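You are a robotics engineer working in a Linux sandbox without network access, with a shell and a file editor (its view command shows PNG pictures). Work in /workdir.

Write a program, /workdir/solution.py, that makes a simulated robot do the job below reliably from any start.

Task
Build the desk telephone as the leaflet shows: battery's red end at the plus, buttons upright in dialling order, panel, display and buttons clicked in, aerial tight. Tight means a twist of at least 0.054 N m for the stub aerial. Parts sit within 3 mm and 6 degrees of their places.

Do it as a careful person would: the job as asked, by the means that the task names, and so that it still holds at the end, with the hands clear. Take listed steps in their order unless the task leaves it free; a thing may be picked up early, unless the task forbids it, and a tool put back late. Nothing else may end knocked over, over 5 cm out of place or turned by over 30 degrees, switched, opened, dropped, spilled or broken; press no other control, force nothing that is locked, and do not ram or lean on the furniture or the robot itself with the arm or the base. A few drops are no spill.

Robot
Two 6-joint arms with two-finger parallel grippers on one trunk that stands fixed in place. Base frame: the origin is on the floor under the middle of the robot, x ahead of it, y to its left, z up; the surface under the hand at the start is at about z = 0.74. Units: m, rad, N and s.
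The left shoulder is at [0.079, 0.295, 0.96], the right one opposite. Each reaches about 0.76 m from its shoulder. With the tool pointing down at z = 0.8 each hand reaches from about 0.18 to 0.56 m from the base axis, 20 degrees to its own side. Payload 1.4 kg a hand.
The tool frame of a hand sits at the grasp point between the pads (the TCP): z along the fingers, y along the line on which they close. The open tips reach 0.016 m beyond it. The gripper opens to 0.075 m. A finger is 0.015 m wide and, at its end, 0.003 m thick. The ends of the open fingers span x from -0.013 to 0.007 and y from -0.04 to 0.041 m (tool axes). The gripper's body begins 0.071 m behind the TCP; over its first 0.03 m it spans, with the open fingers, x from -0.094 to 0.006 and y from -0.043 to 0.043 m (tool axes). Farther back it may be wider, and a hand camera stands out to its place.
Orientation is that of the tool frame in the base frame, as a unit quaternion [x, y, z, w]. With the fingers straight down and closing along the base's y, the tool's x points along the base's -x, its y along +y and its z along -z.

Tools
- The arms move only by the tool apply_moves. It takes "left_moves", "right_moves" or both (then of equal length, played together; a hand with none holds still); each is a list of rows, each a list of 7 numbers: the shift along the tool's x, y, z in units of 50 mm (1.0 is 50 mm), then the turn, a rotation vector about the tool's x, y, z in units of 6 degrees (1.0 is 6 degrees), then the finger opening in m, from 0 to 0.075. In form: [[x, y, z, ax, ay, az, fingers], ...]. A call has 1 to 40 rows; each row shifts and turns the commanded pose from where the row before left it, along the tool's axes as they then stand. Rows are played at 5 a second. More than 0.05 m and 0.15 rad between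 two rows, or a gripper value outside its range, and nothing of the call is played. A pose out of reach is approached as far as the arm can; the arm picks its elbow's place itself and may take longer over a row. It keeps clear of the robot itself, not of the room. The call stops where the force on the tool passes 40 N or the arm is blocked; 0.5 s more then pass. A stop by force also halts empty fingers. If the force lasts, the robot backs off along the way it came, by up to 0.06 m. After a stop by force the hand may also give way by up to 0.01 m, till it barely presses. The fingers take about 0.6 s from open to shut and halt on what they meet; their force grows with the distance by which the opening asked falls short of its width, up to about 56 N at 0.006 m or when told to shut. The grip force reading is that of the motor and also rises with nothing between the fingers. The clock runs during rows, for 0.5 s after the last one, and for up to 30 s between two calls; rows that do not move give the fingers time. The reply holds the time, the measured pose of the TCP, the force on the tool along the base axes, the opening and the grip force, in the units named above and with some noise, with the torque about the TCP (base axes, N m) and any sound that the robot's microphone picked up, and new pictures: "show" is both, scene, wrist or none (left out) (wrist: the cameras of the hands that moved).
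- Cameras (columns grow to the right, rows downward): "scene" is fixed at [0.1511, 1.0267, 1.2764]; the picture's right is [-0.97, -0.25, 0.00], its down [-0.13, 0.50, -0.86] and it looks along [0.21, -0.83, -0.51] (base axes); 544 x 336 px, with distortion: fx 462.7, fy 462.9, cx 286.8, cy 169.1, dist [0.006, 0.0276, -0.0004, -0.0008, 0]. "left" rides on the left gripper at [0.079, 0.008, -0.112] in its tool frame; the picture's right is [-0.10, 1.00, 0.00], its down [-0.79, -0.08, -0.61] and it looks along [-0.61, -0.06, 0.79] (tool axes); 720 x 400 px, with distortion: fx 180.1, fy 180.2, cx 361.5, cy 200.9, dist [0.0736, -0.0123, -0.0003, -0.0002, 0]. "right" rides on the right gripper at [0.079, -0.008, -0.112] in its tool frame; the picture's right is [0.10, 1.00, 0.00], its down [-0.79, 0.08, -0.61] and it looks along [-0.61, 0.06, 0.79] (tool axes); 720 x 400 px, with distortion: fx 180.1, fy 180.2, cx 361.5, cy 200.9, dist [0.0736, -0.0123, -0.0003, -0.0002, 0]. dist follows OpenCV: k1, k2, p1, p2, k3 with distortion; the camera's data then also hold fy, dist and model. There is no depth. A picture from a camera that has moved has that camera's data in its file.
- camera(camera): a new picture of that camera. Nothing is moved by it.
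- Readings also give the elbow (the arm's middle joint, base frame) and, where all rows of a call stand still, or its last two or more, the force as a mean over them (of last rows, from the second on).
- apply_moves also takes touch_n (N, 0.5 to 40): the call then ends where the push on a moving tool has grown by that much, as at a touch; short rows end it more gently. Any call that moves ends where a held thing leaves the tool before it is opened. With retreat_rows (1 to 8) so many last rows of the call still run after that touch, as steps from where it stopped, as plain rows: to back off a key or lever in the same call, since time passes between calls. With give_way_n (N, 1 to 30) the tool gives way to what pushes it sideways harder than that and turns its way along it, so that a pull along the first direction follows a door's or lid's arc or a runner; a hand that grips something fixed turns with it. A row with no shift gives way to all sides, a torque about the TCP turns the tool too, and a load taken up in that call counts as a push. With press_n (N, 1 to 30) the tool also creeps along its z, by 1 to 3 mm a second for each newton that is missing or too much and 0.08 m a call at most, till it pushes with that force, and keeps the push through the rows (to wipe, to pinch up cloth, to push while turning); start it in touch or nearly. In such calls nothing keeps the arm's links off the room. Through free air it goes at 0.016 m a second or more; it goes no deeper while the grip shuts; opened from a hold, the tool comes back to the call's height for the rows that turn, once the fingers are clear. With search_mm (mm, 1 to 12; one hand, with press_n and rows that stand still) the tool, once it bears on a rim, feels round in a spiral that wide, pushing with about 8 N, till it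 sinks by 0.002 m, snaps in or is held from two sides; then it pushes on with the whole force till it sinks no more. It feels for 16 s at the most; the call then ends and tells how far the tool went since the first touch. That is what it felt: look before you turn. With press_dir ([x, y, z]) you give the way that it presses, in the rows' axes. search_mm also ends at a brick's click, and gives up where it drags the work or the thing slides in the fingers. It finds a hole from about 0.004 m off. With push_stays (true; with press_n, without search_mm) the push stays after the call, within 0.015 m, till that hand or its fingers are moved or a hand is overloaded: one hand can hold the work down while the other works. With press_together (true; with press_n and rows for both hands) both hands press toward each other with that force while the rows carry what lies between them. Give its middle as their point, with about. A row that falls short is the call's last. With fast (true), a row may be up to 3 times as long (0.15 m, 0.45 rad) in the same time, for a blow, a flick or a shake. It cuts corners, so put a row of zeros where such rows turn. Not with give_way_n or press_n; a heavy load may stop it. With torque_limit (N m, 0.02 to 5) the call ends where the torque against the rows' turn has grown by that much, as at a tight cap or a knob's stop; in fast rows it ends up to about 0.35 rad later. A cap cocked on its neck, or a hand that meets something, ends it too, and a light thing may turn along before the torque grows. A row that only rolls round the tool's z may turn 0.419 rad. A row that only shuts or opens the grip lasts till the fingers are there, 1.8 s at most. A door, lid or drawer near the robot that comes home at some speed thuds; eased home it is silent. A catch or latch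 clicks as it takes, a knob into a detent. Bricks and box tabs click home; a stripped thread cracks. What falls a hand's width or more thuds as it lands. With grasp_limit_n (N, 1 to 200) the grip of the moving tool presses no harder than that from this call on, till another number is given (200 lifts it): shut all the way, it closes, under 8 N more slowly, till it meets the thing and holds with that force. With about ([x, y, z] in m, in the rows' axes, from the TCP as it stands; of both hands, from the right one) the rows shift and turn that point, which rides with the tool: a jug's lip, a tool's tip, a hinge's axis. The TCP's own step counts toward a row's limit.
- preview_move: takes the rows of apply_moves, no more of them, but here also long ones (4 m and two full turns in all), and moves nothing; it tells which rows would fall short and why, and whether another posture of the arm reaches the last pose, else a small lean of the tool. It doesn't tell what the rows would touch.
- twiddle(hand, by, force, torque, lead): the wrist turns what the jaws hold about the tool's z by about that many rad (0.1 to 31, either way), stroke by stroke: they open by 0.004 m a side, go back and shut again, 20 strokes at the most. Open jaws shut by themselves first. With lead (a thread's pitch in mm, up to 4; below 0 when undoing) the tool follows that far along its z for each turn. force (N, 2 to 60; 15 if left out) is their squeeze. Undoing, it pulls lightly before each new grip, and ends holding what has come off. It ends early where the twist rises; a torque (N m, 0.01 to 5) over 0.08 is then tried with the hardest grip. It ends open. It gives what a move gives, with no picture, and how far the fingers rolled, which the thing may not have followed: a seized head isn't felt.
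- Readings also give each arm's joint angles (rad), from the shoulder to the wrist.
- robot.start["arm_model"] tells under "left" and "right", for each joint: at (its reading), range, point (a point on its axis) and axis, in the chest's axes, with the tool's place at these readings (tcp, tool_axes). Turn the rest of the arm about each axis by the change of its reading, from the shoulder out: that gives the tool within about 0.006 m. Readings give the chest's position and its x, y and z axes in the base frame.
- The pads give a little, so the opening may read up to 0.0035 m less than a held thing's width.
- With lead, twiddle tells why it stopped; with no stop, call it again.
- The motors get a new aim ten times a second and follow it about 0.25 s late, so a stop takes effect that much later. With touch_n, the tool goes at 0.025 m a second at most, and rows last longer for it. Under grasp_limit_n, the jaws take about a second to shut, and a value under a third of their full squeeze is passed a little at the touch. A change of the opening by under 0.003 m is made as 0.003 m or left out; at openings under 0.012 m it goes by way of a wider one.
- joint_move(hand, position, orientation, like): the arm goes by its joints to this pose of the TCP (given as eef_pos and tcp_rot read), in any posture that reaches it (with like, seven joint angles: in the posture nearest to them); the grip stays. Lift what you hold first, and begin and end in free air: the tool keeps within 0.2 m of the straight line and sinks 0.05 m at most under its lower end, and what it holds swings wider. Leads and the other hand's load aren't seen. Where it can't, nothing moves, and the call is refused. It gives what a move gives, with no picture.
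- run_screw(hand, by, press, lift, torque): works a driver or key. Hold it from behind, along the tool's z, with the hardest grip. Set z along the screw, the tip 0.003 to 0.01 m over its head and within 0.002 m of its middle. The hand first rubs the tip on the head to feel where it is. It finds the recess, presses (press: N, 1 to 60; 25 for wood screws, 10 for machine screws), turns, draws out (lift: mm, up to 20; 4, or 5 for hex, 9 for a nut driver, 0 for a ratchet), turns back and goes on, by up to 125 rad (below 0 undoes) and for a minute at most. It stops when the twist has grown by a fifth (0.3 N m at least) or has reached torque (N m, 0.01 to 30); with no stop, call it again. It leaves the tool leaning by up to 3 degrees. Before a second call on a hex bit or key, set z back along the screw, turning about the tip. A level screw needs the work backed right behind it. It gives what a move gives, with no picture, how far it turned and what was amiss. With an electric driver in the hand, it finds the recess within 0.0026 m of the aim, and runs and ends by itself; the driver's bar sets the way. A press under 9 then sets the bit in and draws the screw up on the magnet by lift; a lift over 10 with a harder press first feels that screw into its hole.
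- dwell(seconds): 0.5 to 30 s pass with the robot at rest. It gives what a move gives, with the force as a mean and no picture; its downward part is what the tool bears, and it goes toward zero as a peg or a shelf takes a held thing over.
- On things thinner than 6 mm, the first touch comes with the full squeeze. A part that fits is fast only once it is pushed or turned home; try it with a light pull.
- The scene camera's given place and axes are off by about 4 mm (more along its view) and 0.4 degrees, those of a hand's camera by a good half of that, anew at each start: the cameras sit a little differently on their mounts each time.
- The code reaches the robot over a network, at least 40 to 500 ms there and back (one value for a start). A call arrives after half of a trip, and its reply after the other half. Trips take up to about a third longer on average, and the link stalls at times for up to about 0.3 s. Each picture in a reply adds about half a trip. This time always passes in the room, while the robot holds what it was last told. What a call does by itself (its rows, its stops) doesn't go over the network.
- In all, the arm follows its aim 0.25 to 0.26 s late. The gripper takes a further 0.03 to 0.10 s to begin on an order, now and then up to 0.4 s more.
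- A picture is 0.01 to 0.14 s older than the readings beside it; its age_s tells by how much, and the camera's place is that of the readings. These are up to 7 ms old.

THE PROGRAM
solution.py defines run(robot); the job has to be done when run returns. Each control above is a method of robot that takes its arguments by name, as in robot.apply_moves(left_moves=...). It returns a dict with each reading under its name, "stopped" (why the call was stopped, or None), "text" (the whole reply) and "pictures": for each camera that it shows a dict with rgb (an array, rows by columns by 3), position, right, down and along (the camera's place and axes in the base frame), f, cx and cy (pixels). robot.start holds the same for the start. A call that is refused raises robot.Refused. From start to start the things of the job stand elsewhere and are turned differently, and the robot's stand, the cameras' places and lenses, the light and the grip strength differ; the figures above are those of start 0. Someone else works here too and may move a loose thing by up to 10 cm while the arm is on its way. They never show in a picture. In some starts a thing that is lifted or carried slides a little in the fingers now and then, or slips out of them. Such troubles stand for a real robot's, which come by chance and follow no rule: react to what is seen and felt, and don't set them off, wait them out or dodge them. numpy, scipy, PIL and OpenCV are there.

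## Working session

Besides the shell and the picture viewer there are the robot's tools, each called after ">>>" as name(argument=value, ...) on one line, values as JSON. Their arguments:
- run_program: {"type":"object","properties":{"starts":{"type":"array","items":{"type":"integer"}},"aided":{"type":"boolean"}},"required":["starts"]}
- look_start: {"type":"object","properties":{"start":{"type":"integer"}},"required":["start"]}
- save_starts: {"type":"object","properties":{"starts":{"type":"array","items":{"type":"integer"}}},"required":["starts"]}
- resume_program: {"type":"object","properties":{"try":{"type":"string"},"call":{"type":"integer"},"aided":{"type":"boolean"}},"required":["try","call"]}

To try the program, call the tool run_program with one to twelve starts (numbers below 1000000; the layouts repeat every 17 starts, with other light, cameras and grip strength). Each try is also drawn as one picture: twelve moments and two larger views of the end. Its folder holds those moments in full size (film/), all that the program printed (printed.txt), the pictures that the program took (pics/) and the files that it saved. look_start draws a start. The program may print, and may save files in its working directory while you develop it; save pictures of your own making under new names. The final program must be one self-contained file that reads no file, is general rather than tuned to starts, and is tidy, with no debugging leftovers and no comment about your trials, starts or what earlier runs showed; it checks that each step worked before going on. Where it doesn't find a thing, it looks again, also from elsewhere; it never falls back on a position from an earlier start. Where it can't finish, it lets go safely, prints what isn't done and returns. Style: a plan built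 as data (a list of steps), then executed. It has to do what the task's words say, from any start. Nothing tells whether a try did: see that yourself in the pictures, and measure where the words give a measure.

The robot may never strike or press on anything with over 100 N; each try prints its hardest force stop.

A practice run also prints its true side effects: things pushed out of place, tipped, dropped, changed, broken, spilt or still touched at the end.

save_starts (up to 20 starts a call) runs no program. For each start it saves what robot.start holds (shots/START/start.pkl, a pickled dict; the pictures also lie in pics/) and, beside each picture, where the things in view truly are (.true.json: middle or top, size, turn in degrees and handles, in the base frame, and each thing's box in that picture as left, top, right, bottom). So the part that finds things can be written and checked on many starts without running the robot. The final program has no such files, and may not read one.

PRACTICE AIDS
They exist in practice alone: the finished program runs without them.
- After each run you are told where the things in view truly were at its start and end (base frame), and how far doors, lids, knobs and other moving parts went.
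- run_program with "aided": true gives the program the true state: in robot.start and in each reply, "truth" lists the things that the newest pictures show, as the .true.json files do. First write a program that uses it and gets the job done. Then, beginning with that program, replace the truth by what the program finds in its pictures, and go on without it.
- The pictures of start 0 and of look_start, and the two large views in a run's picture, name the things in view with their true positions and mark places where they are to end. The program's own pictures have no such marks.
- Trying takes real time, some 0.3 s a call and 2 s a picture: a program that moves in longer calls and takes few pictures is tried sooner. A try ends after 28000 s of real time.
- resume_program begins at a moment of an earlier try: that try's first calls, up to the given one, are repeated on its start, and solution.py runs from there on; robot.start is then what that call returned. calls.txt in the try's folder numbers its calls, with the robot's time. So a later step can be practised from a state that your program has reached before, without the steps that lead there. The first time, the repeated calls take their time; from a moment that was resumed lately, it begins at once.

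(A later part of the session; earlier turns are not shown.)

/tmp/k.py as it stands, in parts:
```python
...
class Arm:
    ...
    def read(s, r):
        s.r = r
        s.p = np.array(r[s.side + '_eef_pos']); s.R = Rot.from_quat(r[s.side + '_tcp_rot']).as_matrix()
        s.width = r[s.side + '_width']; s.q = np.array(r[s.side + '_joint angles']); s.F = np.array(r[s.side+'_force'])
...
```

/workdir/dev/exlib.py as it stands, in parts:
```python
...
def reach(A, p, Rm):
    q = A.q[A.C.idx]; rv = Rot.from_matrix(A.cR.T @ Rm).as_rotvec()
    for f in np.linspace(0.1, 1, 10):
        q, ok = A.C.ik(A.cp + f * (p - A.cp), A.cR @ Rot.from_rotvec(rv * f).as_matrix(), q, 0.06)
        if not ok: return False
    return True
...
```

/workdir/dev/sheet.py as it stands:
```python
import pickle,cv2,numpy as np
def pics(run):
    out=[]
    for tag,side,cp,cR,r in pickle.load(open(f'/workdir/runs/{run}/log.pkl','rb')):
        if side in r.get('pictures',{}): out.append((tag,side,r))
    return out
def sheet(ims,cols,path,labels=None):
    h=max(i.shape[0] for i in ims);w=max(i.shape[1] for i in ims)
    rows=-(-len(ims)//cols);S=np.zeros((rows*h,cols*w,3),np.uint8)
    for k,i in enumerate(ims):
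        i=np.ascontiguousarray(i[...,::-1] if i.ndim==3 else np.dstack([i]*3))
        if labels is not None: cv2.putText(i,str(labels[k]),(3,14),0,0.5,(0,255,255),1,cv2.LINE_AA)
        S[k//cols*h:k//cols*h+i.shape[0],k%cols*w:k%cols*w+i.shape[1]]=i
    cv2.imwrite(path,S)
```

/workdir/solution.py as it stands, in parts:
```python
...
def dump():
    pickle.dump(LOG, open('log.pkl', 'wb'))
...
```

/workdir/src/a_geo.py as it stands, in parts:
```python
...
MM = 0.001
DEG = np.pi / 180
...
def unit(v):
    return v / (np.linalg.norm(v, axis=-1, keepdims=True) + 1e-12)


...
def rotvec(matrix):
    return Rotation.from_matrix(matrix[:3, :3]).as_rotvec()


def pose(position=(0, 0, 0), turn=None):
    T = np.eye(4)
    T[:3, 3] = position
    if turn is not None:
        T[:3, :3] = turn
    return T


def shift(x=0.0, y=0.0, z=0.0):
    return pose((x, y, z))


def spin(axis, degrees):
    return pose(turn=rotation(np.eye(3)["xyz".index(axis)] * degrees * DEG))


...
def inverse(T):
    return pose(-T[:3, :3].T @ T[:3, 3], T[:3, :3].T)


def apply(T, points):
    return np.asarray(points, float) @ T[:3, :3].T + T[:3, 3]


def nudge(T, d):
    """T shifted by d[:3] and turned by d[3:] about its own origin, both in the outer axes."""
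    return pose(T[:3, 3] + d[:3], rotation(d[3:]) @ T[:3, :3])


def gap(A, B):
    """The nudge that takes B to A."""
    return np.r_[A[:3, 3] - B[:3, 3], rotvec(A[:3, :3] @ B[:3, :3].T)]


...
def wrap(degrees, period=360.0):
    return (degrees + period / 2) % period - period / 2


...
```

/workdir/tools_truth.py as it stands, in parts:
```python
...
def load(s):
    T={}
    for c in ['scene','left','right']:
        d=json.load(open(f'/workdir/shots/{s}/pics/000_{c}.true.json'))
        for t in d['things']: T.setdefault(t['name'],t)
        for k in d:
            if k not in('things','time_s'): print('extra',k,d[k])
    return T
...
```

View /workdir/start0/pics/000_scene.png

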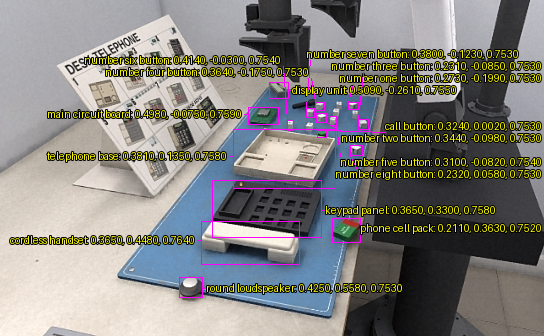

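```bash
cd /workdir/dev; cat > /tmp/s1.py <<'E'
import sys; sys.path.insert(0,'/workdir/dev')
from sheet import *
P=pics('005_start0')
idx=[2,24,42,47,54,60,67,74]
sheet([P[i][2]['pictures'][P[i][1]]['rgb'][::-1,::-1] for i in idx],2,'/tmp/s1.png',idx)
idx=[79,82,85,88,91,93,95,96]
sheet([P[i][2]['pictures'][P[i][1]]['rgb'][::-1,::-1] for i in idx],2,'/tmp/s2.png',idx)
E
python /tmp/s1.py; cat ../tools_truth.py; python ../tools_truth.py | head -60; ls ../shots/0 ../shots/0/pics
```

```text
import json,sys
def load(s):
    T={}
    for c in ['scene','left','right']:
        d=json.load(open(f'/workdir/shots/{s}/pics/000_{c}.true.json'))
        for t in d['things']: T.setdefault(t['name'],t)
        for k in d:
            if k not in('things','time_s'): print('extra',k,d[k])
    return T
if __name__=='__main__':
    for s in range(17):
        T=load(s)
        print('---',s, json.load(open(f'/workdir/shots/{s}/pics/000_scene.json'))['position'])
        for n,t in T.items():
            ex={k:v for k,v in t.items() if k not in('name','centre','size','yaw','tilt','foot_top_z','box')}
            if s<3 or 'button' not in n: print(f"{n:22s}",t['centre'],t['size'],t['yaw'],t['tilt'],t['foot_top_z'],ex if ex else '')
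--- 0 [0.1511, 1.0267, 1.2764]
telephone base         [0.381, 0.135, 0.758] [0.19, 0.18, 0.024] -94.0 0 [0.746, 0.77] 
phone cell pack        [0.211, 0.363, 0.752] [0.046, 0.032, 0.012] -109.0 0 [0.746, 0.758] 
round loudspeaker      [0.425, 0.558, 0.753] [0.036, 0.036, 0.014] -55.0 0 [0.746, 0.761] 
main circuit board     [0.498, -0.075, 0.759] [0.1, 0.056, 0.011] -90.0 0 [0.754, 0.765] 
cordless handset       [0.365, 0.448, 0.764] [0.044, 0.162, 0.036] -90.0 0 [0.746, 0.782] 
keypad panel           [0.365, 0.33, 0.758] [0.132, 0.18, 0.024] -90.0 0 [0.746, 0.77] 
display unit           [0.509, -0.261, 0.755] [0.08, 0.032, 0.018] -55.0 0 [0.746, 0.764] 
number one button      [0.273, -0.199, 0.753] [0.02, 0.014, 0.017] -132.0 90 [0.746, 0.76] 
number two button      [0.344, -0.098, 0.753] [0.02, 0.014, 0.017] 53.0 90 [0.746, 0.76] 
number three button    [0.231, -0.085, 0.753] [0.02, 0.014, 0.017] -68.0 90 [0.746, 0.76] 
number four button     [0.364, -0.175, 0.753] [0.02, 0.014, 0.017] 78.0 90 [0.746, 0.76] 
number five button     [0.31, -0.082, 0.754] [0.02, 0.014, 0.017] -97.0 0 [0.746, 0.763] 
number six button      [0.414, -0.03, 0.754] [0.02, 0.014, 0.017] -82.0 0 [0.746, 0.763] 
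call button            [0.324, 0.002, 0.753] [0.02, 0.014, 0.017] 57.0 90 [0.746, 0.76] 
number seven button    [0.38, -0.123, 0.753] [0.02, 0.014, 0.017] 91.0 90 [0.746, 0.76] 
number eight button    [0.232, 0.058, 0.753] [0.02, 0.014, 0.017] 148.0 90 [0.746, 0.76] 
--- 1 [0.026, 0.7716, 1.1095]
telephone base         [0.515, 0.08, 0.758] [0.19, 0.18, 0.024] -90.0 0 [0.746, 0.77] 
phone cell pack        [0.389, 0.358, 0.752] [0.046, 0.032, 0.012] -96.0 0 [0.746, 0.758] 
round loudspeaker      [0.45, 0.416, 0.753] [0.036, 0.036, 0.014] 118.0 0 [0.746, 0.76] 
main circuit board     [0.648, -0.125, 0.759] [0.1, 0.056, 0.011] -90.0 0 [0.754, 0.765] 
cordless handset       [0.587, 0.402, 0.764] [0.044, 0.162, 0.036] -96.0 0 [0.746, 0.782] 
keypad panel           [0.515, 0.28, 0.758] [0.132, 0.18, 0.024] -90.0 0 [0.746, 0.77] 
display unit           [0.413, -0.329, 0.755] [0.08, 0.032, 0.018] 43.0 0 [0.746, 0.764] 
number one button      [0.395, -0.244, 0.753] [0.02, 0.014, 0.017] -166.0 90 [0.746, 0.76] 
number two button      [0.512, -0.132, 0.754] [0.02, 0.014, 0.017] -86.0 0 [0.746, 0.763] 
number three button    [0.376, -0.12, 0.753] [0.02, 0.014, 0.017] 81.0 90 [0.746, 0.76] 
number four button     [0.496, -0.263, 0.753] [0.02, 0.014, 0.017] 172.0 90 [0.746, 0.76] 
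number five button     [0.46, -0.132, 0.754] [0.02, 0.014, 0.017] -97.0 0 [0.746, 0.763] 
number six button      [0.565, -0.041, 0.753] [0.02, 0.014, 0.017] 99.0 90 [0.746, 0.76] 
call button            [0.46, -0.08, 0.754] [0.02, 0.014, 0.017] -87.0 0 [0.746, 0.763] 
number seven button    [0.532, -0.187, 0.753] [0.02, 0.014, 0.017] -42.0 90 [0.746, 0.76] 
number eight button    [0.361, -0.008, 0.753] [0.02, 0.014, 0.017] -34.0 90 [0.746, 0.76] 
--- 2 [0.3624, 0.9125, 1.0926]
telephone base         [0.465, -0.02, 0.758] [0.19, 0.18, 0.024] -90.0 0 [0.746, 0.77] 
phone cell pack        [0.364, 0.308, 0.752] [0.046, 0.032, 0.012] -77.0 0 [0.746, 0.758] 
round loudspeaker      [0.325, 0.38, 0.753] [0.036, 0.036, 0.014] -3.0 0 [0.746, 0.76] 
main circuit board     [0.598, -0.225, 0.759] [0.1, 0.056, 0.011] -90.0 0 [0.754, 0.765] 
cordless handset       [0.505, 0.387, 0.764] [0.044, 0.162, 0.036] 72.0 0 [0.746, 0.782] 
keypad panel           [0.465, 0.18, 0.758] [0.132, 0.18, 0.024] -90.0 0 [0.746, 0.77] 
display unit           [0.445, -0.392, 0.755] [0.08, 0.032, 0.018] -179.0 0 [0.746, 0.764] 
number one button      [0.332, -0.33, 0.753] [0.02, 0.014, 0.017] 50.0 90 [0.746, 0.76] 
number two button      [0.478, -0.233, 0.753] [0.02, 0.014, 0.017] 171.0 90 [0.746, 0.76] 
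number three button    [0.373, -0.252, 0.753] [0.02, 0.014, 0.017] 176.0 90 [0.746, 0.76] 
number four button     [0.448, -0.318, 0.753] [0.02, 0.014, 0.017] -178.0 90 [0.746, 0.76] 
number five button     [0.41, -0.232, 0.754] [0.02, 0.014, 0.017] -97.0 0 [0.746, 0.763] 
number six button      [0.5, -0.155, 0.753] [0.02, 0.014, 0.017] 7.0 90 [0.746, 0.76] 
call button            [0.393, -0.161, 0.753] [0.02, 0.014, 0.017] 106.0 90 [0.746, 0.76] 
number seven button    [0.462, -0.284, 0.754] [0.02, 0.014, 0.017] -96.0 0 [0.746, 0.763] 
number eight button    [0.317, -0.157, 0.753] [0.02, 0.014, 0.017] 28.0 90 [0.746, 0.76] 
--- 3 [-0.0385, 0.7399, 1.4246]
telephone base         [0.507, 0.075, 0.758] [0.19, 0.18, 0.024] 158.0 0 [0.746, 0.77] 
phone cell pack        [0.521, 0.404, 0.752] [0.046, 0.032, 0.012] -23.0 0 [0.746, 0.758] 
round loudspeaker      [0.44, 0.477, 0.753] [0.036, 0.036, 0.014] -159.0 0 [0.746, 0.76] 
main circuit board     [0.648, -0.125, 0.759] [0.1, 0.056, 0.011] -90.0 0 [0.754, 0.765] 
cordless handset       [0.619, 0.472, 0.764] [0.044, 0.162, 0.036] -19.0 0 [0.746, 0.782] 
keypad panel           [0.515, 0.28, 0.758] [0.132, 0.18, 0.024] -90.0 0 [0.746, 0.77] 
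display unit           [0.659, -0.239, 0.755] [0.08, 0.032, 0.018] -96.0 0 [0.746, 0.764] 
--- 4 [0.1771, 0.821, 1.1336]
../shots/0:
pics
start.pkl

../shots/0/pics:
000_left.json
000_left.png
000_left.true.json
000_right.json
000_right.png
000_right.true.json
000_scene.json
000_scene.png
000_scene.true.json
```

View /tmp/s1.png

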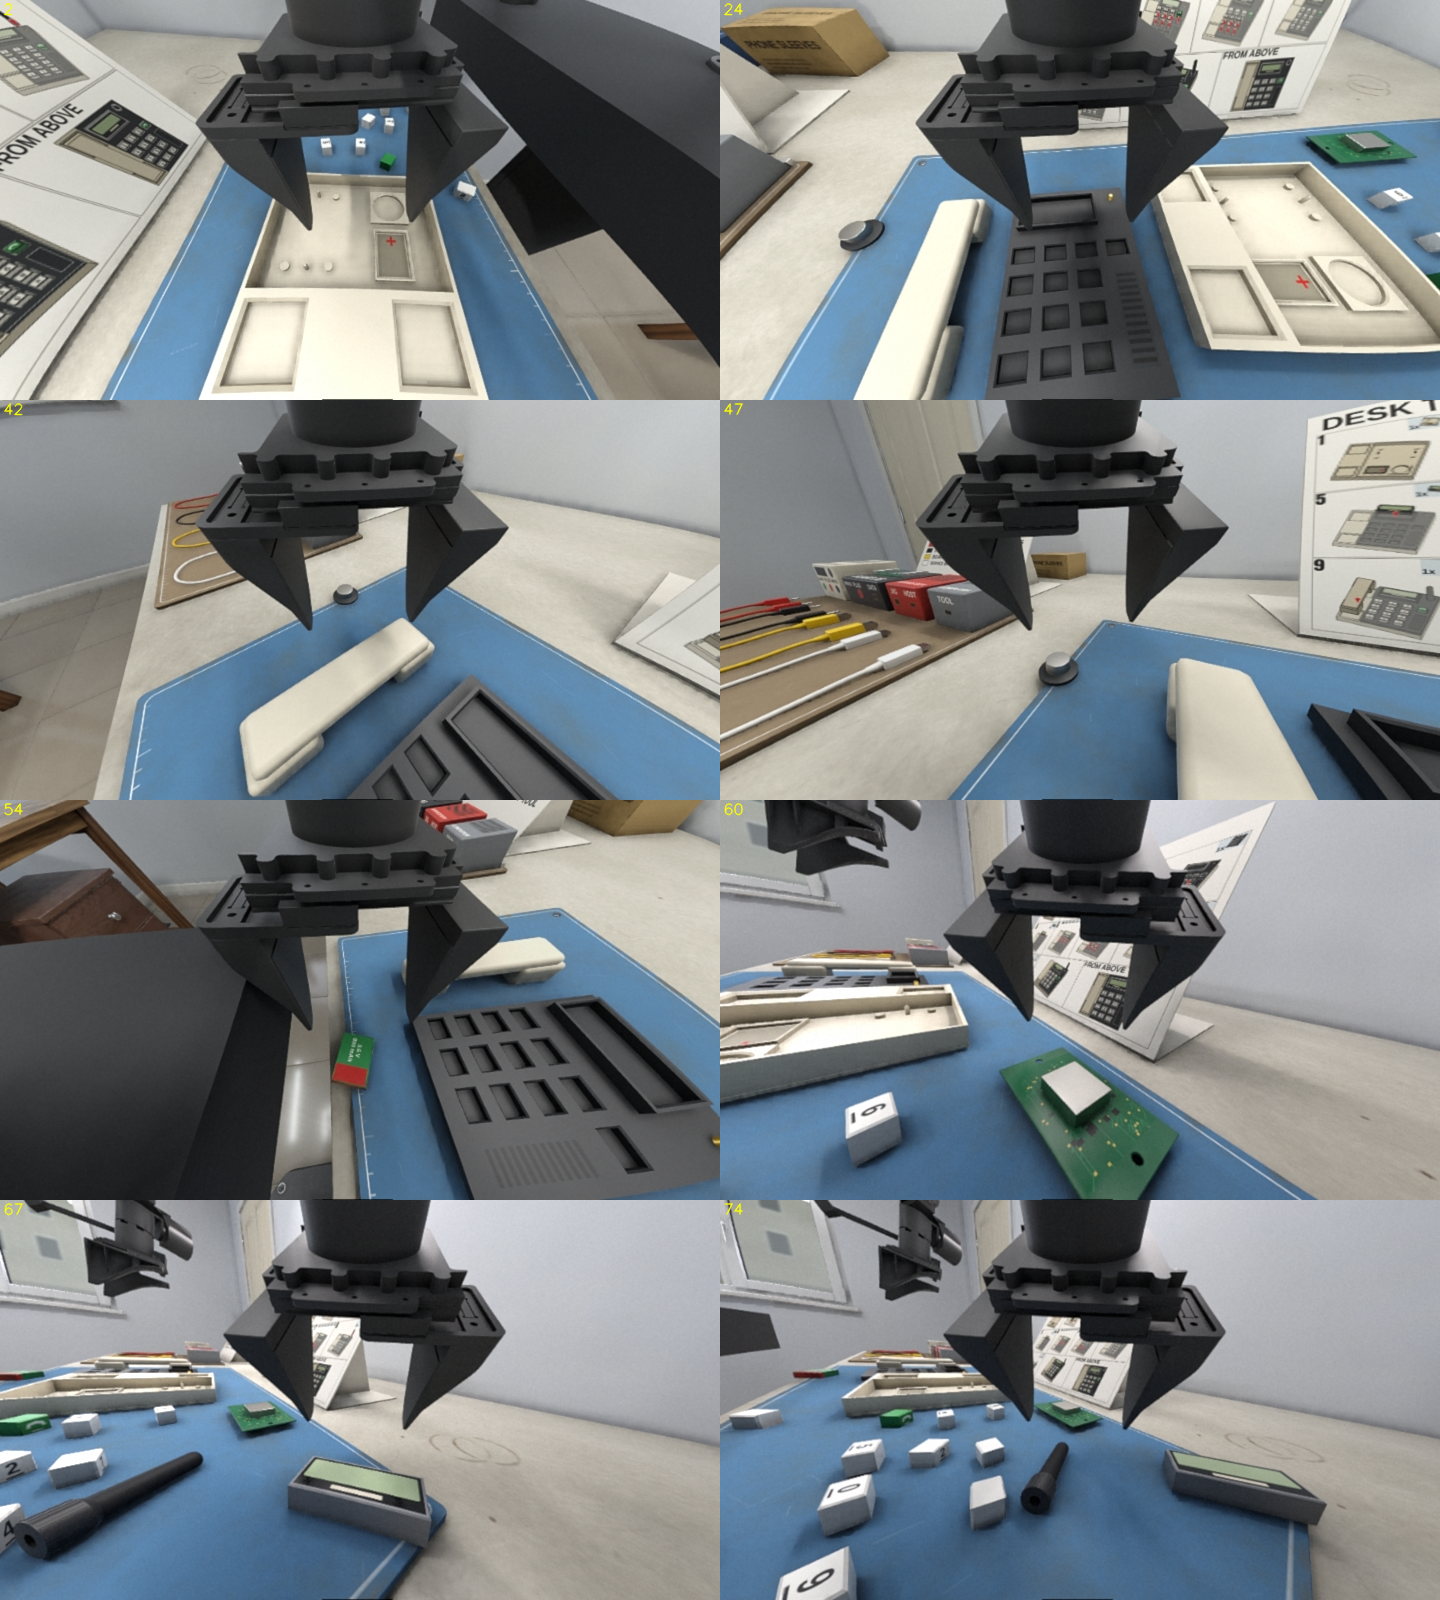

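View /tmp/s2.png

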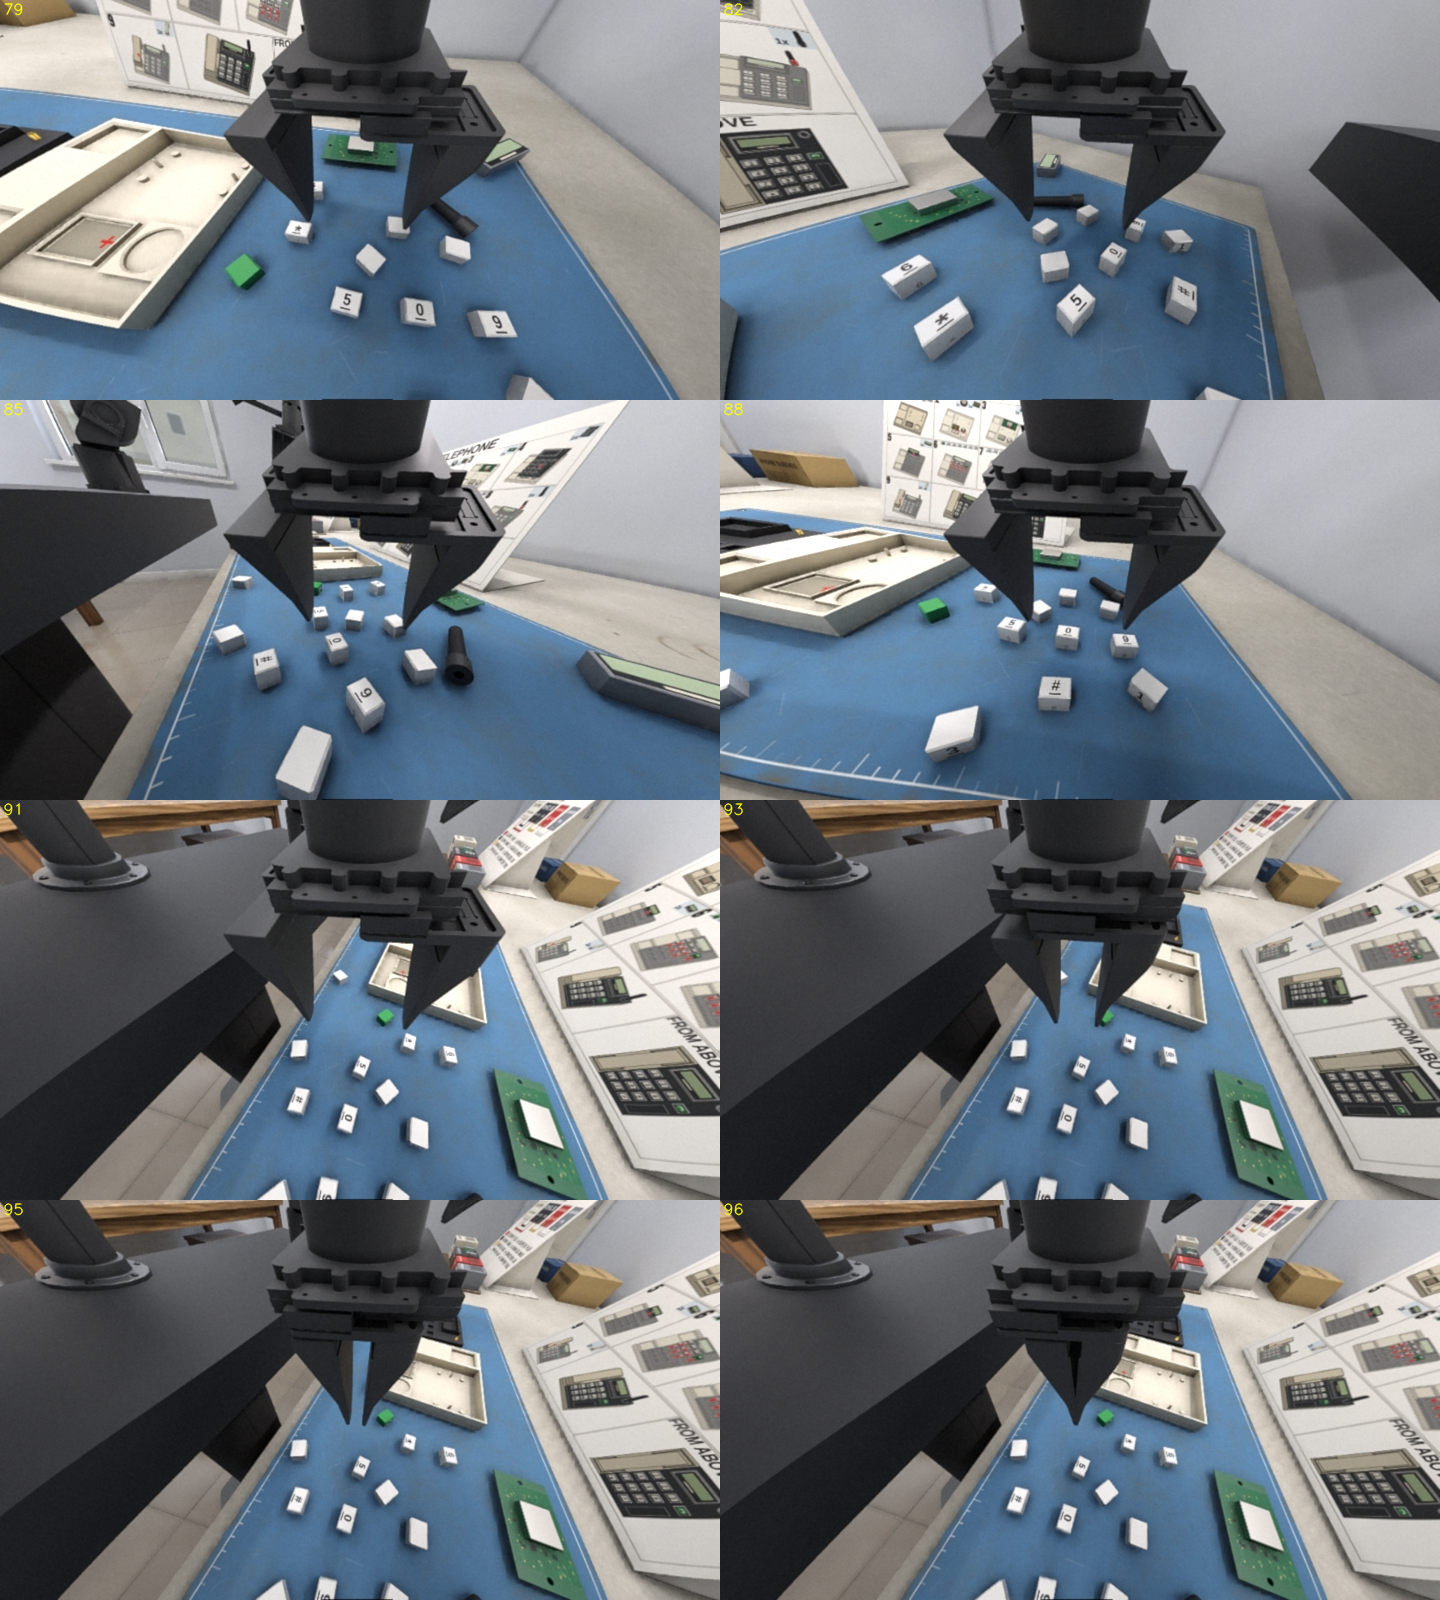

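```bash
cd /workdir; cat > /tmp/a.py <<'E'
import pickle,numpy as np,sys
sys.path.insert(0,'/workdir')
from tools_truth import load
np.set_printoptions(precision=4,suppress=True,linewidth=170)
for s in (0,5):
    S=pickle.load(open(f'/workdir/shots/{s}/start.pkl','rb'))
    if s==0: print(S.keys())
    for side in ('left','right')[:2 if s==0 else 1]:
        m=S['arm_model'][side]
        print(s,side,S['chest position'])
        for a,r,p,x in zip(m['at'],m['range'],m['point'],m['axis']): print(a,r,p,x)
        print(m['tcp'],m['tool_axes'])
for s in range(17):
    T=load(s); f=lambda n:'%.3f %.3f %4d %2d'%(*T[n]['centre'][:2],T[n]['yaw'],T[n]['tilt']) if n in T else '-'
    S=pickle.load(open(f'/workdir/shots/{s}/start.pkl','rb'))
    print(s,'|'.join(f(n) for n in ('telephone base','keypad panel','main circuit board','display unit','cordless handset','phone cell pack','round loudspeaker')))
E
python /tmp/a.py
```

```text
dict_keys(['stopped', 'text', 't', 'left_eef_pos', 'left_tcp_rot', 'left_force', 'left_wrist_torque', 'left_width', 'left_grip_force', 'left_joint angles', 'left_elbow', 'right_eef_pos', 'right_tcp_rot', 'right_force', 'right_wrist_torque', 'right_width', 'right_grip_force', 'right_joint angles', 'right_elbow', 'chest position', 'chest axes', 'pictures', 'arm_model'])
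0 left [-0.0001, 0.0, 0.9601]
0.24539 [-2.58309, 3.01942] [0.06, 0.3, -0.0409] [0.0, 0.0, -1.0]
0.18343 [-1.53589, 2.05949] [0.0794, 0.2951, 0.0] [0.243, 0.97, 0.0]
0.0 [0.0, 0.0] [0.0794, 0.2951, 0.0] [0.0, 0.0, 0.0]
1.55125 [0.03491, 3.05433] [0.1261, 0.2834, 0.2596] [0.243, 0.97, 0.0]
1.3994 [-1.53589, 1.53589] [0.3701, 0.2223, 0.2788] [0.243, 0.97, 0.0]
1.57638 [0.03491, 3.10669] [0.4089, 0.2126, 0.2051] [0.97, -0.243, 0.0076]
0.23719 [-2.05949, 2.05949] [0.3709, 0.2223, 0.1695] [-0.0088, -0.0036, 1.0]
[0.3281, 0.2232, 0.0381] [[-0.9999, 0.0083, -0.0087], [0.0083, 1.0, 0.0037], [0.0088, 0.0036, -1.0]]
0 right [-0.0001, 0.0, 0.9601]
0.75346 [-2.58309, 3.01942] [0.06, -0.3, -0.0409] [0.0, 0.0, 1.0]
0.27262 [-1.53589, 2.05949] [0.0746, -0.2863, 0.0] [-0.6842, 0.7293, 0.0]
0.0 [0.0, 0.0] [0.0746, -0.2863, 0.0] [0.0, 0.0, 0.0]
1.3994 [0.03491, 3.05433] [0.1264, -0.2377, 0.2543] [-0.6842, 0.7293, 0.0]
1.46311 [-1.53589, 1.53589] [0.3086, -0.0667, 0.2892] [-0.6842, 0.7293, 0.0]
1.5708 [0.03491, 3.10669] [0.3378, -0.0394, 0.2154] [-0.7293, -0.6842, -0.0065]
0.74386 [-2.05949, 2.05949] [0.3091, -0.0663, 0.1799] [0.0047, 0.0045, -1.0]
[0.2657, -0.0661, 0.0487] [[-0.9999, -0.0097, -0.0047], [-0.0097, 0.9999, 0.0044], [0.0047, 0.0045, -1.0]]
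5 left [-0.0, -0.0001, 0.9602]
0.60964 [-2.58309, 3.01942] [0.06, 0.3, -0.0409] [0.0, 0.0, -1.0]
0.39444 [-1.53589, 2.05949] [0.0764, 0.2885, 0.0] [0.5726, 0.8198, 0.0]
0.0 [0.0, 0.0] [0.0764, 0.2885, 0.0] [0.0, 0.0, 0.0]
1.39504 [0.03491, 3.05433] [0.1595, 0.2304, 0.2437] [0.5726, 0.8198, 0.0]
1.34478 [-1.53589, 1.53589] [0.3663, 0.086, 0.2492] [0.5726, 0.8198, 0.0]
1.57848 [0.03491, 3.10669] [0.3991, 0.0631, 0.1755] [0.8198, -0.5726, 0.0074]
0.59935 [-2.05949, 2.05949] [0.3671, 0.0858, 0.1399] [-0.0105, -0.0021, 0.9999]
[0.3245, 0.0865, 0.0084] [[-0.9999, 0.0104, -0.0105], [0.0104, 0.9999, 0.0022], [0.0105, 0.0021, -0.9999]]
0 0.381 0.135  -94  0|0.365 0.330  -90  0|0.498 -0.075  -90  0|0.509 -0.261  -55  0|0.365 0.448  -90  0|0.211 0.363 -109  0|0.425 0.558  -55  0
1 0.515 0.080  -90  0|0.515 0.280  -90  0|0.648 -0.125  -90  0|0.413 -0.329   43  0|0.587 0.402  -96  0|0.389 0.358  -96  0|0.450 0.416  118  0
2 0.465 -0.020  -90  0|0.465 0.180  -90  0|0.598 -0.225  -90  0|0.445 -0.392 -179  0|0.505 0.387   72  0|0.364 0.308  -77  0|0.325 0.380   -3  0
3 0.507 0.075  158  0|0.515 0.280  -90  0|0.648 -0.125  -90  0|0.659 -0.239  -96  0|0.619 0.472  -19  0|0.521 0.404  -23  0|0.440 0.477 -159  0
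4 0.465 -0.070  -90  0|0.465 0.130  -90  0|0.598 -0.275  -90  0|0.624 -0.441  -72  0|0.513 0.286  -50  0|0.324 0.216 -137  0|0.302 0.042 -168 20
5 0.490 0.085   -2  0|0.411 0.266  -90  0|0.545 -0.139  -90  0|0.351 -0.322  -18  0|0.265 0.356 -175  0|0.379 0.391  -25  0|0.328 0.477  -16  0
6 0.365 0.080  -90  0|0.365 0.280  -90  0|0.498 -0.125  -90  0|0.479 -0.312    9  0|0.334 0.402   92  0|0.465 0.479  137  0|0.211 0.512  -23 20
7 0.465 0.030  -90  0|0.465 0.230  -90  0|0.598 -0.175  -90  0|0.384 -0.387  102  0|0.585 0.386   40  0|0.353 0.434   20  0|0.321 0.265  138  0
8 0.440 -0.032 -176  0|0.515 0.180  -90  0|0.648 -0.225  -90  0|0.625 -0.350  -75  0|0.515 0.298  -90  0|0.395 0.295  -51  0|0.495 0.417    0 15
9 0.402 0.018 -174  0|0.465 0.230  -90  0|0.598 -0.175  -90  0|0.599 -0.399   71  0|0.465 0.348  -90  0|0.420 0.430   89  0|0.312 0.471  -34 12
10 0.537 0.127 -156  0|0.465 0.330  -90  0|0.598 -0.075  -90  0|0.569 -0.279  -39  0|0.539 0.538   12  3|0.344 0.190  -85  0|0.360 0.520   74  0
11 0.415 0.030  -90  0|0.373 0.236  -93  0|0.548 -0.175  -90  0|0.519 -0.308 -144  0|0.509 0.404    8  0|0.382 0.407  -17  0|0.275 0.406 -179  0
12 0.564 0.090   -1  0|0.567 0.267  -90  0|0.698 -0.138  -90  0|0.528 -0.320  -96  0|0.657 0.445 -154  0|0.420 0.219   78  0|0.422 0.367   11  0
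13 0.381 0.049   90  0|0.415 0.230  -90  0|0.548 -0.175  -90  0|0.546 -0.364 -174  0|0.478 0.464  134  3|0.349 0.463 -146 13|0.261 0.201    6  0
14 0.415 -0.020  -90  0|0.415 0.180  -90  0|0.548 -0.225  -90  0|0.400 -0.428  118  0|0.415 0.298  -90  0|0.262 0.241   52  0|0.262 0.149   30  0
15 0.579 0.117    0  0|0.517 0.327  -90  0|0.650 -0.077  -90  0|0.619 -0.264   52  0|0.516 0.445  -90  0|0.376 0.539  -13  0|0.391 0.450  -89  0
16 0.577 -0.048   94  0|0.515 0.180  -90  0|0.648 -0.225  -90  0|0.624 -0.439  141  0|0.515 0.298  -90  0|0.563 0.420   -3 14|0.395 0.308  -19  0
```

```bash
cd /workdir; cat > src/c_chain.py <<'E'


# ---------------------------------------------------------------- the arm's kinematics

JOINTS = [0, 1, 3, 4, 5, 6]


def turns_about(axis, point, angles):
    """The poses that turn by each of the angles about a line."""
    K = np.cross(np.eye(3), axis)
    angles = np.asarray(angles)[..., None, None]
    T = np.zeros(angles.shape[:-2] + (4, 4))
    T[..., :3, :3] = np.eye(3) + np.sin(angles) * K + (1 - np.cos(angles)) * (K @ K)
    T[..., :3, 3] = point - T[..., :3, :3] @ point
    T[..., 3, 3] = 1
    return T


class Chain:
    """A swivel, three parallel hinges and a wrist of two joints, laid out at the posture `home`."""

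    home = np.array([0, 0, 0, 0, np.pi / 2, 0])

    def __init__(self, model, chest):
        self.low, self.high = np.array(model["range"])[JOINTS].T
        points = apply(chest, np.array(model["point"])[JOINTS])
        axes = unit(np.array(model["axis"])[JOINTS] @ chest[:3, :3].T)
        tool = chest @ pose(model["tcp"], Rotation.from_matrix(np.array(model["tool_axes"]).T).as_matrix())
        for j, change in enumerate(self.home - np.array(model["at"])[JOINTS]):
            T = turns_about(axes[j], points[j], change)
            points[j:], axes[j:], tool = apply(T, points[j:]), axes[j:] @ T[:3, :3].T, T @ tool
        self.points, self.axes, self.tool = points, axes, tool
        self.wrist = points[5] + axes[5] * (axes[5] @ (points[4] - points[5]))

    def links(self, q):
        """How each link has moved from home, for one posture or many."""
        frames = [np.eye(4)]
        for j in range(6):
            frames.append(frames[-1] @ turns_about(self.axes[j], self.points[j], q[..., j] - self.home[j]))
        return frames

    def forward(self, q):
        return self.links(q)[-1] @ self.tool

    def solve(self, T):
        """Joint angles for tool poses, and how far (rad) they are from the nearest limit: below 0 out of reach."""
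        def planar(v):
            return v[..., 0] + 1j * v[..., 2]

        moved = T @ inverse(self.tool)
        wrist = moved[..., :3, :3] @ self.wrist + moved[..., :3, 3] - self.points[0]
        azimuth = np.arctan2(wrist[..., 1], wrist[..., 0])
        turn = turns_about(UP, np.zeros(3), -azimuth)[..., :3, :3] @ moved[..., :3, :3]
        pointing = turn @ self.axes[5]
        side = np.cross(self.axes[4], self.axes[5])
        lean = np.angle(planar(self.axes[5]) / planar(pointing))
        shoulder, elbow, hinge = planar(self.points[1:4])
        upper, fore = elbow - shoulder, hinge - elbow
        span = (np.hypot(wrist[..., 0], wrist[..., 1]) + 1j * wrist[..., 2] + planar(self.points[0]) - shoulder
                - (planar(self.wrist) - hinge) * np.exp(-1j * lean))
        cosine = (abs(span) ** 2 - abs(upper) ** 2 - abs(fore) ** 2) / (2 * abs(upper) * abs(fore))
        bend = np.arccos(np.clip(cosine, -1, 1))
        q3 = np.angle(fore / upper) + bend
        q2 = np.angle((upper + fore * np.exp(-1j * q3)) / span)
        across = np.einsum("...ji,...j->...i", turn, turns_about(self.axes[1], np.zeros(3), lean)[..., :3, :3]
                           @ self.axes[4])
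        q = np.stack([azimuth * self.axes[0, 2], q2, q3, wrap(lean - q2 - q3, 2 * np.pi),
                      np.pi / 2 + np.arcsin(np.clip(pointing[..., 1] * side[1], -1, 1)),
                      np.arctan2(across @ side, across @ self.axes[4])], axis=-1)
        room = np.minimum(q - self.low, self.high - q).min(-1)
        return q, np.minimum(room, np.where(cosine < 1, 0.5 * bend - 0.15, -0.15 - (cosine - 1)))
E
cat > dev/load.py <<'E'
import glob,sys,pickle,time,os
sys.path.insert(0,'/workdir/dev'); sys.path.insert(0,'/workdir')
for _f in sorted(glob.glob('/workdir/src/*.py')): exec(compile(open(_f).read(),_f,'exec'))
from sheet import sheet,pics
np.set_printoptions(precision=3, suppress=True, linewidth=170)
def start(s): return pickle.load(open(f'/workdir/shots/{s}/start.pkl','rb'))
E
cat > /tmp/a.py <<'E'
exec(open('/workdir/dev/load.py').read())
S=start(0)
for side in ('left','right'):
    C=Chain(S['arm_model'][side],pose(S['chest position']))
    print(C.points,C.axes,C.tool,C.wrist,apply(inverse(C.tool),C.wrist))
    q=np.random.uniform(C.low,C.high,(2000,6)); q[:,1]=np.random.uniform(0,1.5,2000)
    T=C.forward(q); t=time.time(); q2,m=C.solve(T); print(time.time()-t)
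    e=np.abs(q2-q).max(1); print(np.percentile(e,[10,50,70,90]))
    print(q[:3],q2[:3],m[:3])
    print(C.solve(pose(S[side+'_eef_pos'],Rotation.from_quat(S[side+'_tcp_rot']).as_matrix())),S[side+'_joint angles'])
E
python /tmp/a.py
```

```text
[[ 0.06   0.3    0.919]
 [ 0.08   0.3    0.96 ]
 [ 0.08   0.3    1.224]
 [ 0.02   0.3    1.469]
 [-0.02   0.3    1.543]
 [ 0.02   0.3    1.578]] [[ 0.  0. -1.]
 [ 0.  1.  0.]
 [ 0.  1. -0.]
 [ 0.  1. -0.]
 [-1.  0. -0.]
 [ 0. -0. -1.]] [[ 1.     0.    -0.     0.064]
 [-0.     1.     0.     0.3  ]
 [ 0.    -0.     1.     1.709]
 [ 0.     0.     0.     1.   ]] [0.02  0.3   1.543] [-0.044 -0.    -0.166]
0.0018393993377685547
[0.    0.    0.    0.001]
[[ 1.252  0.656  2.552 -0.912  0.395  0.103]
 [-1.562  0.781  0.242 -0.687  0.352 -1.836]
 [-0.86   0.117  2.709  0.747  3.094  0.005]] [[ 1.252  0.656  2.552 -0.912  0.395  0.103]
 [-1.562  0.774  0.257 -0.695  0.352 -1.836]
 [-0.86   0.117  2.71   0.746  3.094  0.003]] [ 0.36  -0.141  0.013]
(array([0.246, 0.185, 1.55 , 1.4  , 1.577, 0.238]), np.float64(0.1359715490545621)) [0.246, 0.183, 0.0, 1.552, 1.4, 1.576, 0.237]
[[ 0.06  -0.3    0.919]
 [ 0.08  -0.3    0.96 ]
 [ 0.08  -0.3    1.224]
 [ 0.02  -0.3    1.469]
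 [-0.02  -0.3    1.543]
 [ 0.02  -0.3    1.579]] [[ 0.  0.  1.]
 [-0.  1. -0.]
 [-0.  1.  0.]
 [-0.  1. -0.]
 [ 1.  0.  0.]
 [-0.  0.  1.]] [[ 1.     0.    -0.     0.064]
 [-0.     1.     0.    -0.3  ]
 [ 0.    -0.     1.     1.71 ]
 [ 0.     0.     0.     1.   ]] [ 0.02  -0.3    1.543] [-0.044 -0.    -0.166]
0.001653909683227539
[0.    0.    0.    0.001]
[[ 1.842  0.567  1.186 -1.527  0.801  0.666]
 [ 2.89   0.043  2.013 -0.956  1.805 -1.294]
 [-2.026  1.276  0.605  1.478  1.654 -2.008]] [[ 1.842  0.567  1.186 -1.528  0.8    0.666]
 [ 2.89   0.043  2.013 -0.956  1.805 -1.294]
 [-2.026  1.276  0.605  1.478  1.654 -2.008]] [0.008 0.129 0.033]
(array([0.753, 0.271, 1.403, 1.46 , 1.57 , 0.744]), np.float64(0.07594333832604394)) [0.754, 0.272, 0.0, 1.4, 1.463, 1.571, 0.744]
```

```bash
cd /workdir; cat > /tmp/a.py <<'E'
exec(open('/workdir/dev/load.py').read())
S=start(0)
print({k:S[k] for k in ('left_eef_pos','left_tcp_rot','left_joint angles','left_width','left_force')}); print({k:v for k,v in S['pictures']['left'].items() if k!='rgb'})
L=pickle.load(open('runs/005_start0/log.pkl','rb'))+pickle.load(open('runs/006_start0/log.pkl','rb'))
C=Chain(S['arm_model']['left'],pose(S['chest position']))
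X=[];Y=[]
for tag,side,cp,cR,r in L:
    if side!='left': continue
    T=pose(r['left_eef_pos'],Rotation.from_quat(r['left_tcp_rot']).as_matrix())
    q,_=C.solve(T); qc,_=C.solve(pose(cp,cR))
    J=np.array([gap(C.forward(q+1e-5*e),C.forward(q))/1e-5 for e in np.eye(6)]).T
    tau=-J.T@np.r_[r['left_force'],r['left_wrist_torque']]
    X.append(qc-q);Y.append(tau)
    if len(X)<12 or len(X)>62: print(tag,(qc-q)*1e3,tau,r['left_force'])
X=np.array(X);Y=np.array(Y);ok=np.abs(X).max(1)<.1
for j in range(6):
    A=np.c_[X[ok,j],np.ones(ok.sum())];c=np.linalg.lstsq(A,Y[ok,j],rcond=None)[0];print(j,c,np.std(A@c-Y[ok,j]),np.std(Y[ok,j]))
print(L[-1][4]['text'])
E
python /tmp/a.py
```

```text
{'left_eef_pos': [0.3281, 0.2231, 0.9981], 'left_tcp_rot': [0.004, 1.0, 0.002, 0.004], 'left_joint angles': [0.246, 0.183, 0.0, 1.552, 1.4, 1.576, 0.237], 'left_width': 0.075, 'left_force': [-0.9, 0.2, 0.2]}
{'position': array([0.247, 0.231, 1.11 ]), 'right': array([0.108, 0.994, 0.004]), 'down': array([ 0.781, -0.087,  0.618]), 'along': array([ 0.615, -0.064, -0.786]), 'f': 180.1, 'cx': 361.5, 'cy': 200.9, 'fy': 180.2, 'dist': array([ 0.074, -0.012, -0.   , -0.   ,  0.   ]), 'model': 'radial', 'age_s': 0.117}
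base [  3.328   8.701 -12.4     4.722  -2.636  11.329] [-0.367 -0.103 -1.081 -0.972  0.133  0.102] [-3.8, 1.0, 1.1]
base [ 0.796 -5.95   4.773 -0.801  0.287 -7.629] [ 0.044 -0.3    0.294  0.465 -0.008 -0.029] [1.6, -0.9, -1.3]
base [  1.146  -3.656   1.396  -3.972   1.083 -10.166] [ 0.157  0.138  0.942  0.742 -0.056  0.067] [2.9, -1.4, -0.7]
base [-0.962  1.548  0.051  6.322 -1.112  3.995] [-0.203  0.02   0.344  0.318  0.084  0.037] [0.9, -1.0, -0.3]
base [ -0.383   0.3     4.724 -12.129  -1.227  11.613] [-0.154 -0.585 -1.445 -1.024  0.015  0.078] [-4.0, 1.6, -0.1]
base [-1.576 -8.234  4.964  1.927 -1.482 10.55 ] [-0.073  0.072  0.932  0.826  0.053 -0.163] [2.9, -1.7, -0.8]
base [ 0.741  1.301 -8.835  1.299 -1.064  6.396] [ 0.007 -0.015  0.588  0.476 -0.036 -0.069] [2.0, -0.8, -0.8]
base [  2.261   8.498 -10.628  12.081  -0.996  -7.15 ] [-0.255 -0.661 -1.392 -0.851  0.03   0.111] [-3.6, 0.9, -0.9]
base near [ -2.578  -3.665   5.227 -17.479 -11.986 -14.458] [ 0.344 -0.019  0.714  0.393 -0.167  0.041] [2.6, -0.9, -1.0]
base near [-1.499  1.855  3.152  0.247  6.669  4.129] [-0.221 -0.265 -1.179 -0.786  0.127  0.064] [-3.3, 1.6, 0.5]
base near [ 1.02   3.277 -4.305  9.306  9.539 10.742] [ 0.475  0.131 -0.225 -0.258 -0.202  0.062] [-0.1, 1.6, 0.9]
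grip 0 [  2.202   3.718   2.084 -17.092  -8.497  -9.485] [ 0.176  0.295  0.198 -0.01   0.008 -0.076] [-0.1, 0.6, 1.1]
grip 0 [  1.731   3.702   1.603 -16.327  -8.815  -9.923] [-0.234  0.08  -0.455 -0.373  0.16  -0.133] [-1.9, 0.8, 0.6]
grip -60 [  2.881   3.889  -0.256  -8.424 -10.095  -4.299] [ 0.45   0.003 -0.143 -0.151 -0.02  -0.073] [0.3, 1.6, 0.3]
grip 45 [ 3.263  4.345 -1.767 -2.186 -6.716 -4.512] [-0.21   0.109  0.039 -0.022  0.09  -0.018] [-0.5, -0.3, 0.4]
grip 90 [ 3.087  4.504 -2.382 -1.631 -6.836 -4.674] [ 0.049  0.264  0.016 -0.062  0.033 -0.032] [-0.7, 0.7, 0.8]
grip 130 [ 3.087  4.504 -2.382 -1.631 -6.836 -4.674] [-0.083  0.199 -0.09  -0.129  0.094 -0.07 ] [-1.0, 0.5, 0.7]
 [ -0.185   9.451 -15.516  29.123  13.863  23.654] [ 0.079 -0.332 -0.951 -0.548 -0.108  0.086] [-2.4, 1.3, -1.3]
low [ 0.162  5.916 -4.406 -6.001  9.663 10.472] [ 0.721 -0.189 -1.141 -0.845 -0.272  0.204] [-3.5, 1.7, 1.0]
low [ -1.84   11.473 -16.411  19.062  10.112   8.662] [ 0.348  0.148 -0.391 -0.379 -0.128  0.089] [-1.8, 0.6, 1.0]
low [-0.06  -3.728 -8.812  2.588 -8.768 -8.494] [-0.259  0.133  0.742  0.423  0.118 -0.066] [2.4, 0.2, -0.4]
 [ -1.474  -3.274  -6.31   35.506 -10.198 -13.342] [-0.007 -0.29  -0.336  0.002 -0.052 -0.023] [-0.4, -0.1, -1.3]
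0 [-14.309   0.04 ] 0.2477174521070525 0.24980327186931792
1 [-13.018  -0.095] 0.34006270079054673 0.3493462319140811
2 [46.79   0.028] 0.8489179328631314 0.8980349530500658
3 [-14.486  -0.049] 0.6235877399104923 0.6458459836220876
4 [-1.95   0.004] 0.10669455263563687 0.10792257912628793
5 [ 1.997 -0.007] 0.08090564858934507 0.08374161482172257
t: 131.3
left_eef_pos: [0.3308, 0.3004, 0.948]
left_tcp_rot: [-0.003, 1.0, 0.004, -0.001]
left_force: [-0.5, -0.3, -0.7]
left_mean force: [-0.13, 0.15, 0.08]
left_wrist_torque: [0.01, -0.01, 0.01]
left_width: 0.075
left_grip_force: 0.1
left_joint angles: [0.002, 0.171, 0.0, 1.768, 1.204, 1.578, 0.007]
left_elbow: [0.1249, 0.3002, 1.22]
right_eef_pos: [0.476, -0.1644, 0.7881]
right_tcp_rot: [-0.167, 0.964, 0.035, 0.204]
right_force: [1.8, 0.1, -2.2]
right_mean force: [0.58, 0.4, -2.0]
right_wrist_torque: [0.0, -0.06, -0.01]
right_width: 0.0
right_grip_force: 0.1
right_joint angles: [0.314, 0.632, 0.0, 1.803, 0.29, 1.56, -0.028]
right_elbow: [0.2271, -0.2459, 1.173]
right joints allow a turn about the tool's z of: [2.094, -2.094]
chest position: [-0.0, 0.0001, 0.9602]
chest axes: [[1.0, 0.0, 0.0], [0.0, 1.0, 0.0], [0.0, 0.0, 1.0]]
stops so far: 4, the hardest at 46 N
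```

```bash
cd /workdir; cat > dev/ex5.py <<'E'
import pickle, os, time
LOG=[]
def ori(yaw,pitch,roll=0): return spin('z',yaw)@spin('y',-pitch)@spin('x',roll)@pose(turn=np.diag([-1.,1,-1]))
class XArm:
    def __init__(s,robot,side):
        s.robot,s.side=robot,side; s.C=Chain(robot.start['arm_model'][side],pose(robot.start['chest position'])); s.take(robot.start); s.aim=s.read.copy(); s.grip=0.075
        p=robot.start['pictures'][side]; s.M=inverse(s.read)@pose(p['position'],np.array([p['right'],p['down'],p['along']]).T)
    def take(s,r): s.read=pose(r[s.side+'_eef_pos'],Rotation.from_quat(r[s.side+'_tcp_rot']).as_matrix())
    def path(s,Ts,hold=0,tag='',**kw):
        rows=[]
        for T in Ts:
            d=gap(T,s.aim); n=int(max(1,np.ceil(np.linalg.norm(d[:3])/.047),np.ceil(np.linalg.norm(d[3:])/.14)))
            for i in range(n):
                N=nudge(s.aim,d/n); E=inverse(s.aim)@N; rows.append([float(v) for v in (*(E[:3,3]/.05),*(rotvec(E)/(6*DEG)),s.grip)]); s.aim=N
        rows+=[[0]*6+[s.grip]]*hold
        while rows:
            part,rows=rows[:40],rows[40:]
            r=s.robot.apply_moves(**{s.side+'_moves':part},**(kw if not rows else {}))
        s.take(r); LOG.append((tag,s.side,s.aim[:3,3].copy(),s.aim[:3,:3].copy(),r))
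        if r['stopped'] or 'reach' in r['text']: print(tag,'STOP',r['stopped'],r['text'][:150])
        return r
    def travel(s,T,**kw):
        q0,q1=s.C.solve(s.aim)[0],s.C.solve(T)[0]; P=s.C.forward(np.linspace(q0,q1,30))
        L=sum(max(np.linalg.norm(gap(a,b)[:3])/.045,np.linalg.norm(gap(a,b)[3:])/.135) for a,b in zip(P[1:],P[:-1]))
        P=s.C.forward(np.linspace(q0,q1,int(L)+2))[1:]; P[-1]=T
        return s.path(P,**kw)
def run(robot):
    t=time.time(); a=np.random.rand(800,800); [a@a for i in range(10)]; print('cpu',os.cpu_count(),time.time()-t)
    tr={t['name']:t for t in robot.start['truth']}
    b=tr['main circuit board']['centre']; x0=b[0]-0.498+0.205; yc=b[1]+0.075+0.13
    rng=np.random.default_rng(1)
    for side,sg in (('right',-1),('left',1)):
        A=XArm(robot,side)
        if side=='right':
            B=XArm(robot,'left'); B.travel(shift(0.25,0.55,1.02)@ori(50,0))
        k=0
        for dy in (0.05,0.2,0.35):
            for dx,yaws in ((0.08,(0,-70,70)),(0.26,(-45,10,45))):
                for yaw in yaws:
                    tg=np.array([x0+dx,yc+sg*dy,0.746])
                    for pitch in ((-10,5,20,30,40) if k%2 else (10,20,30,40)):
                        O=ori(yaw-sg*15,pitch); d=O[:3,:3]@[-np.sin(17*DEG),0,np.cos(17*DEG)]; h=rng.uniform(0.2,0.26)
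                        c=tg-d*h/-d[2]; T=shift(*(c-O[:3,:3]@A.M[:3,3]))@O
                        if A.C.solve(T)[1]>0.08 and T[0,3]>0.2 and T[2,3]>0.835 and T[0,3]<x0+0.33:
                            A.travel(T,hold=4,show='wrist',tag='sv'); break
                    k+=1
        T=shift(x0+0.1,yc+sg*0.25,0.86)@ori(-sg*20,10); A.travel(T,hold=4)
        for w in (0.075,0.05,0.03,0.015,0.0):
            A.grip=w; A.path([],hold=6,show='wrist',tag='finger')
        A.grip=0.075
        if side=='right':
            for i in range(50):
                st=rng.normal(size=3)*rng.choice([0.5,1.5,4])*MM; hold=int(rng.choice([0,2,5]))
                A.path([shift(*st)@A.aim],hold=hold,tag='step %d'%hold)
                if i%5==0: A.path([],hold=3,tag='wait')
            A.travel(shift(0.25,-0.55,1.02)@ori(-50,0))
    pickle.dump(LOG,open('log.pkl','wb')); print(len(LOG))
E
cat src/a_geo.py src/c_chain.py dev/ex5.py > solution.py; python -c "import solution"
```

```text
(no output)
```

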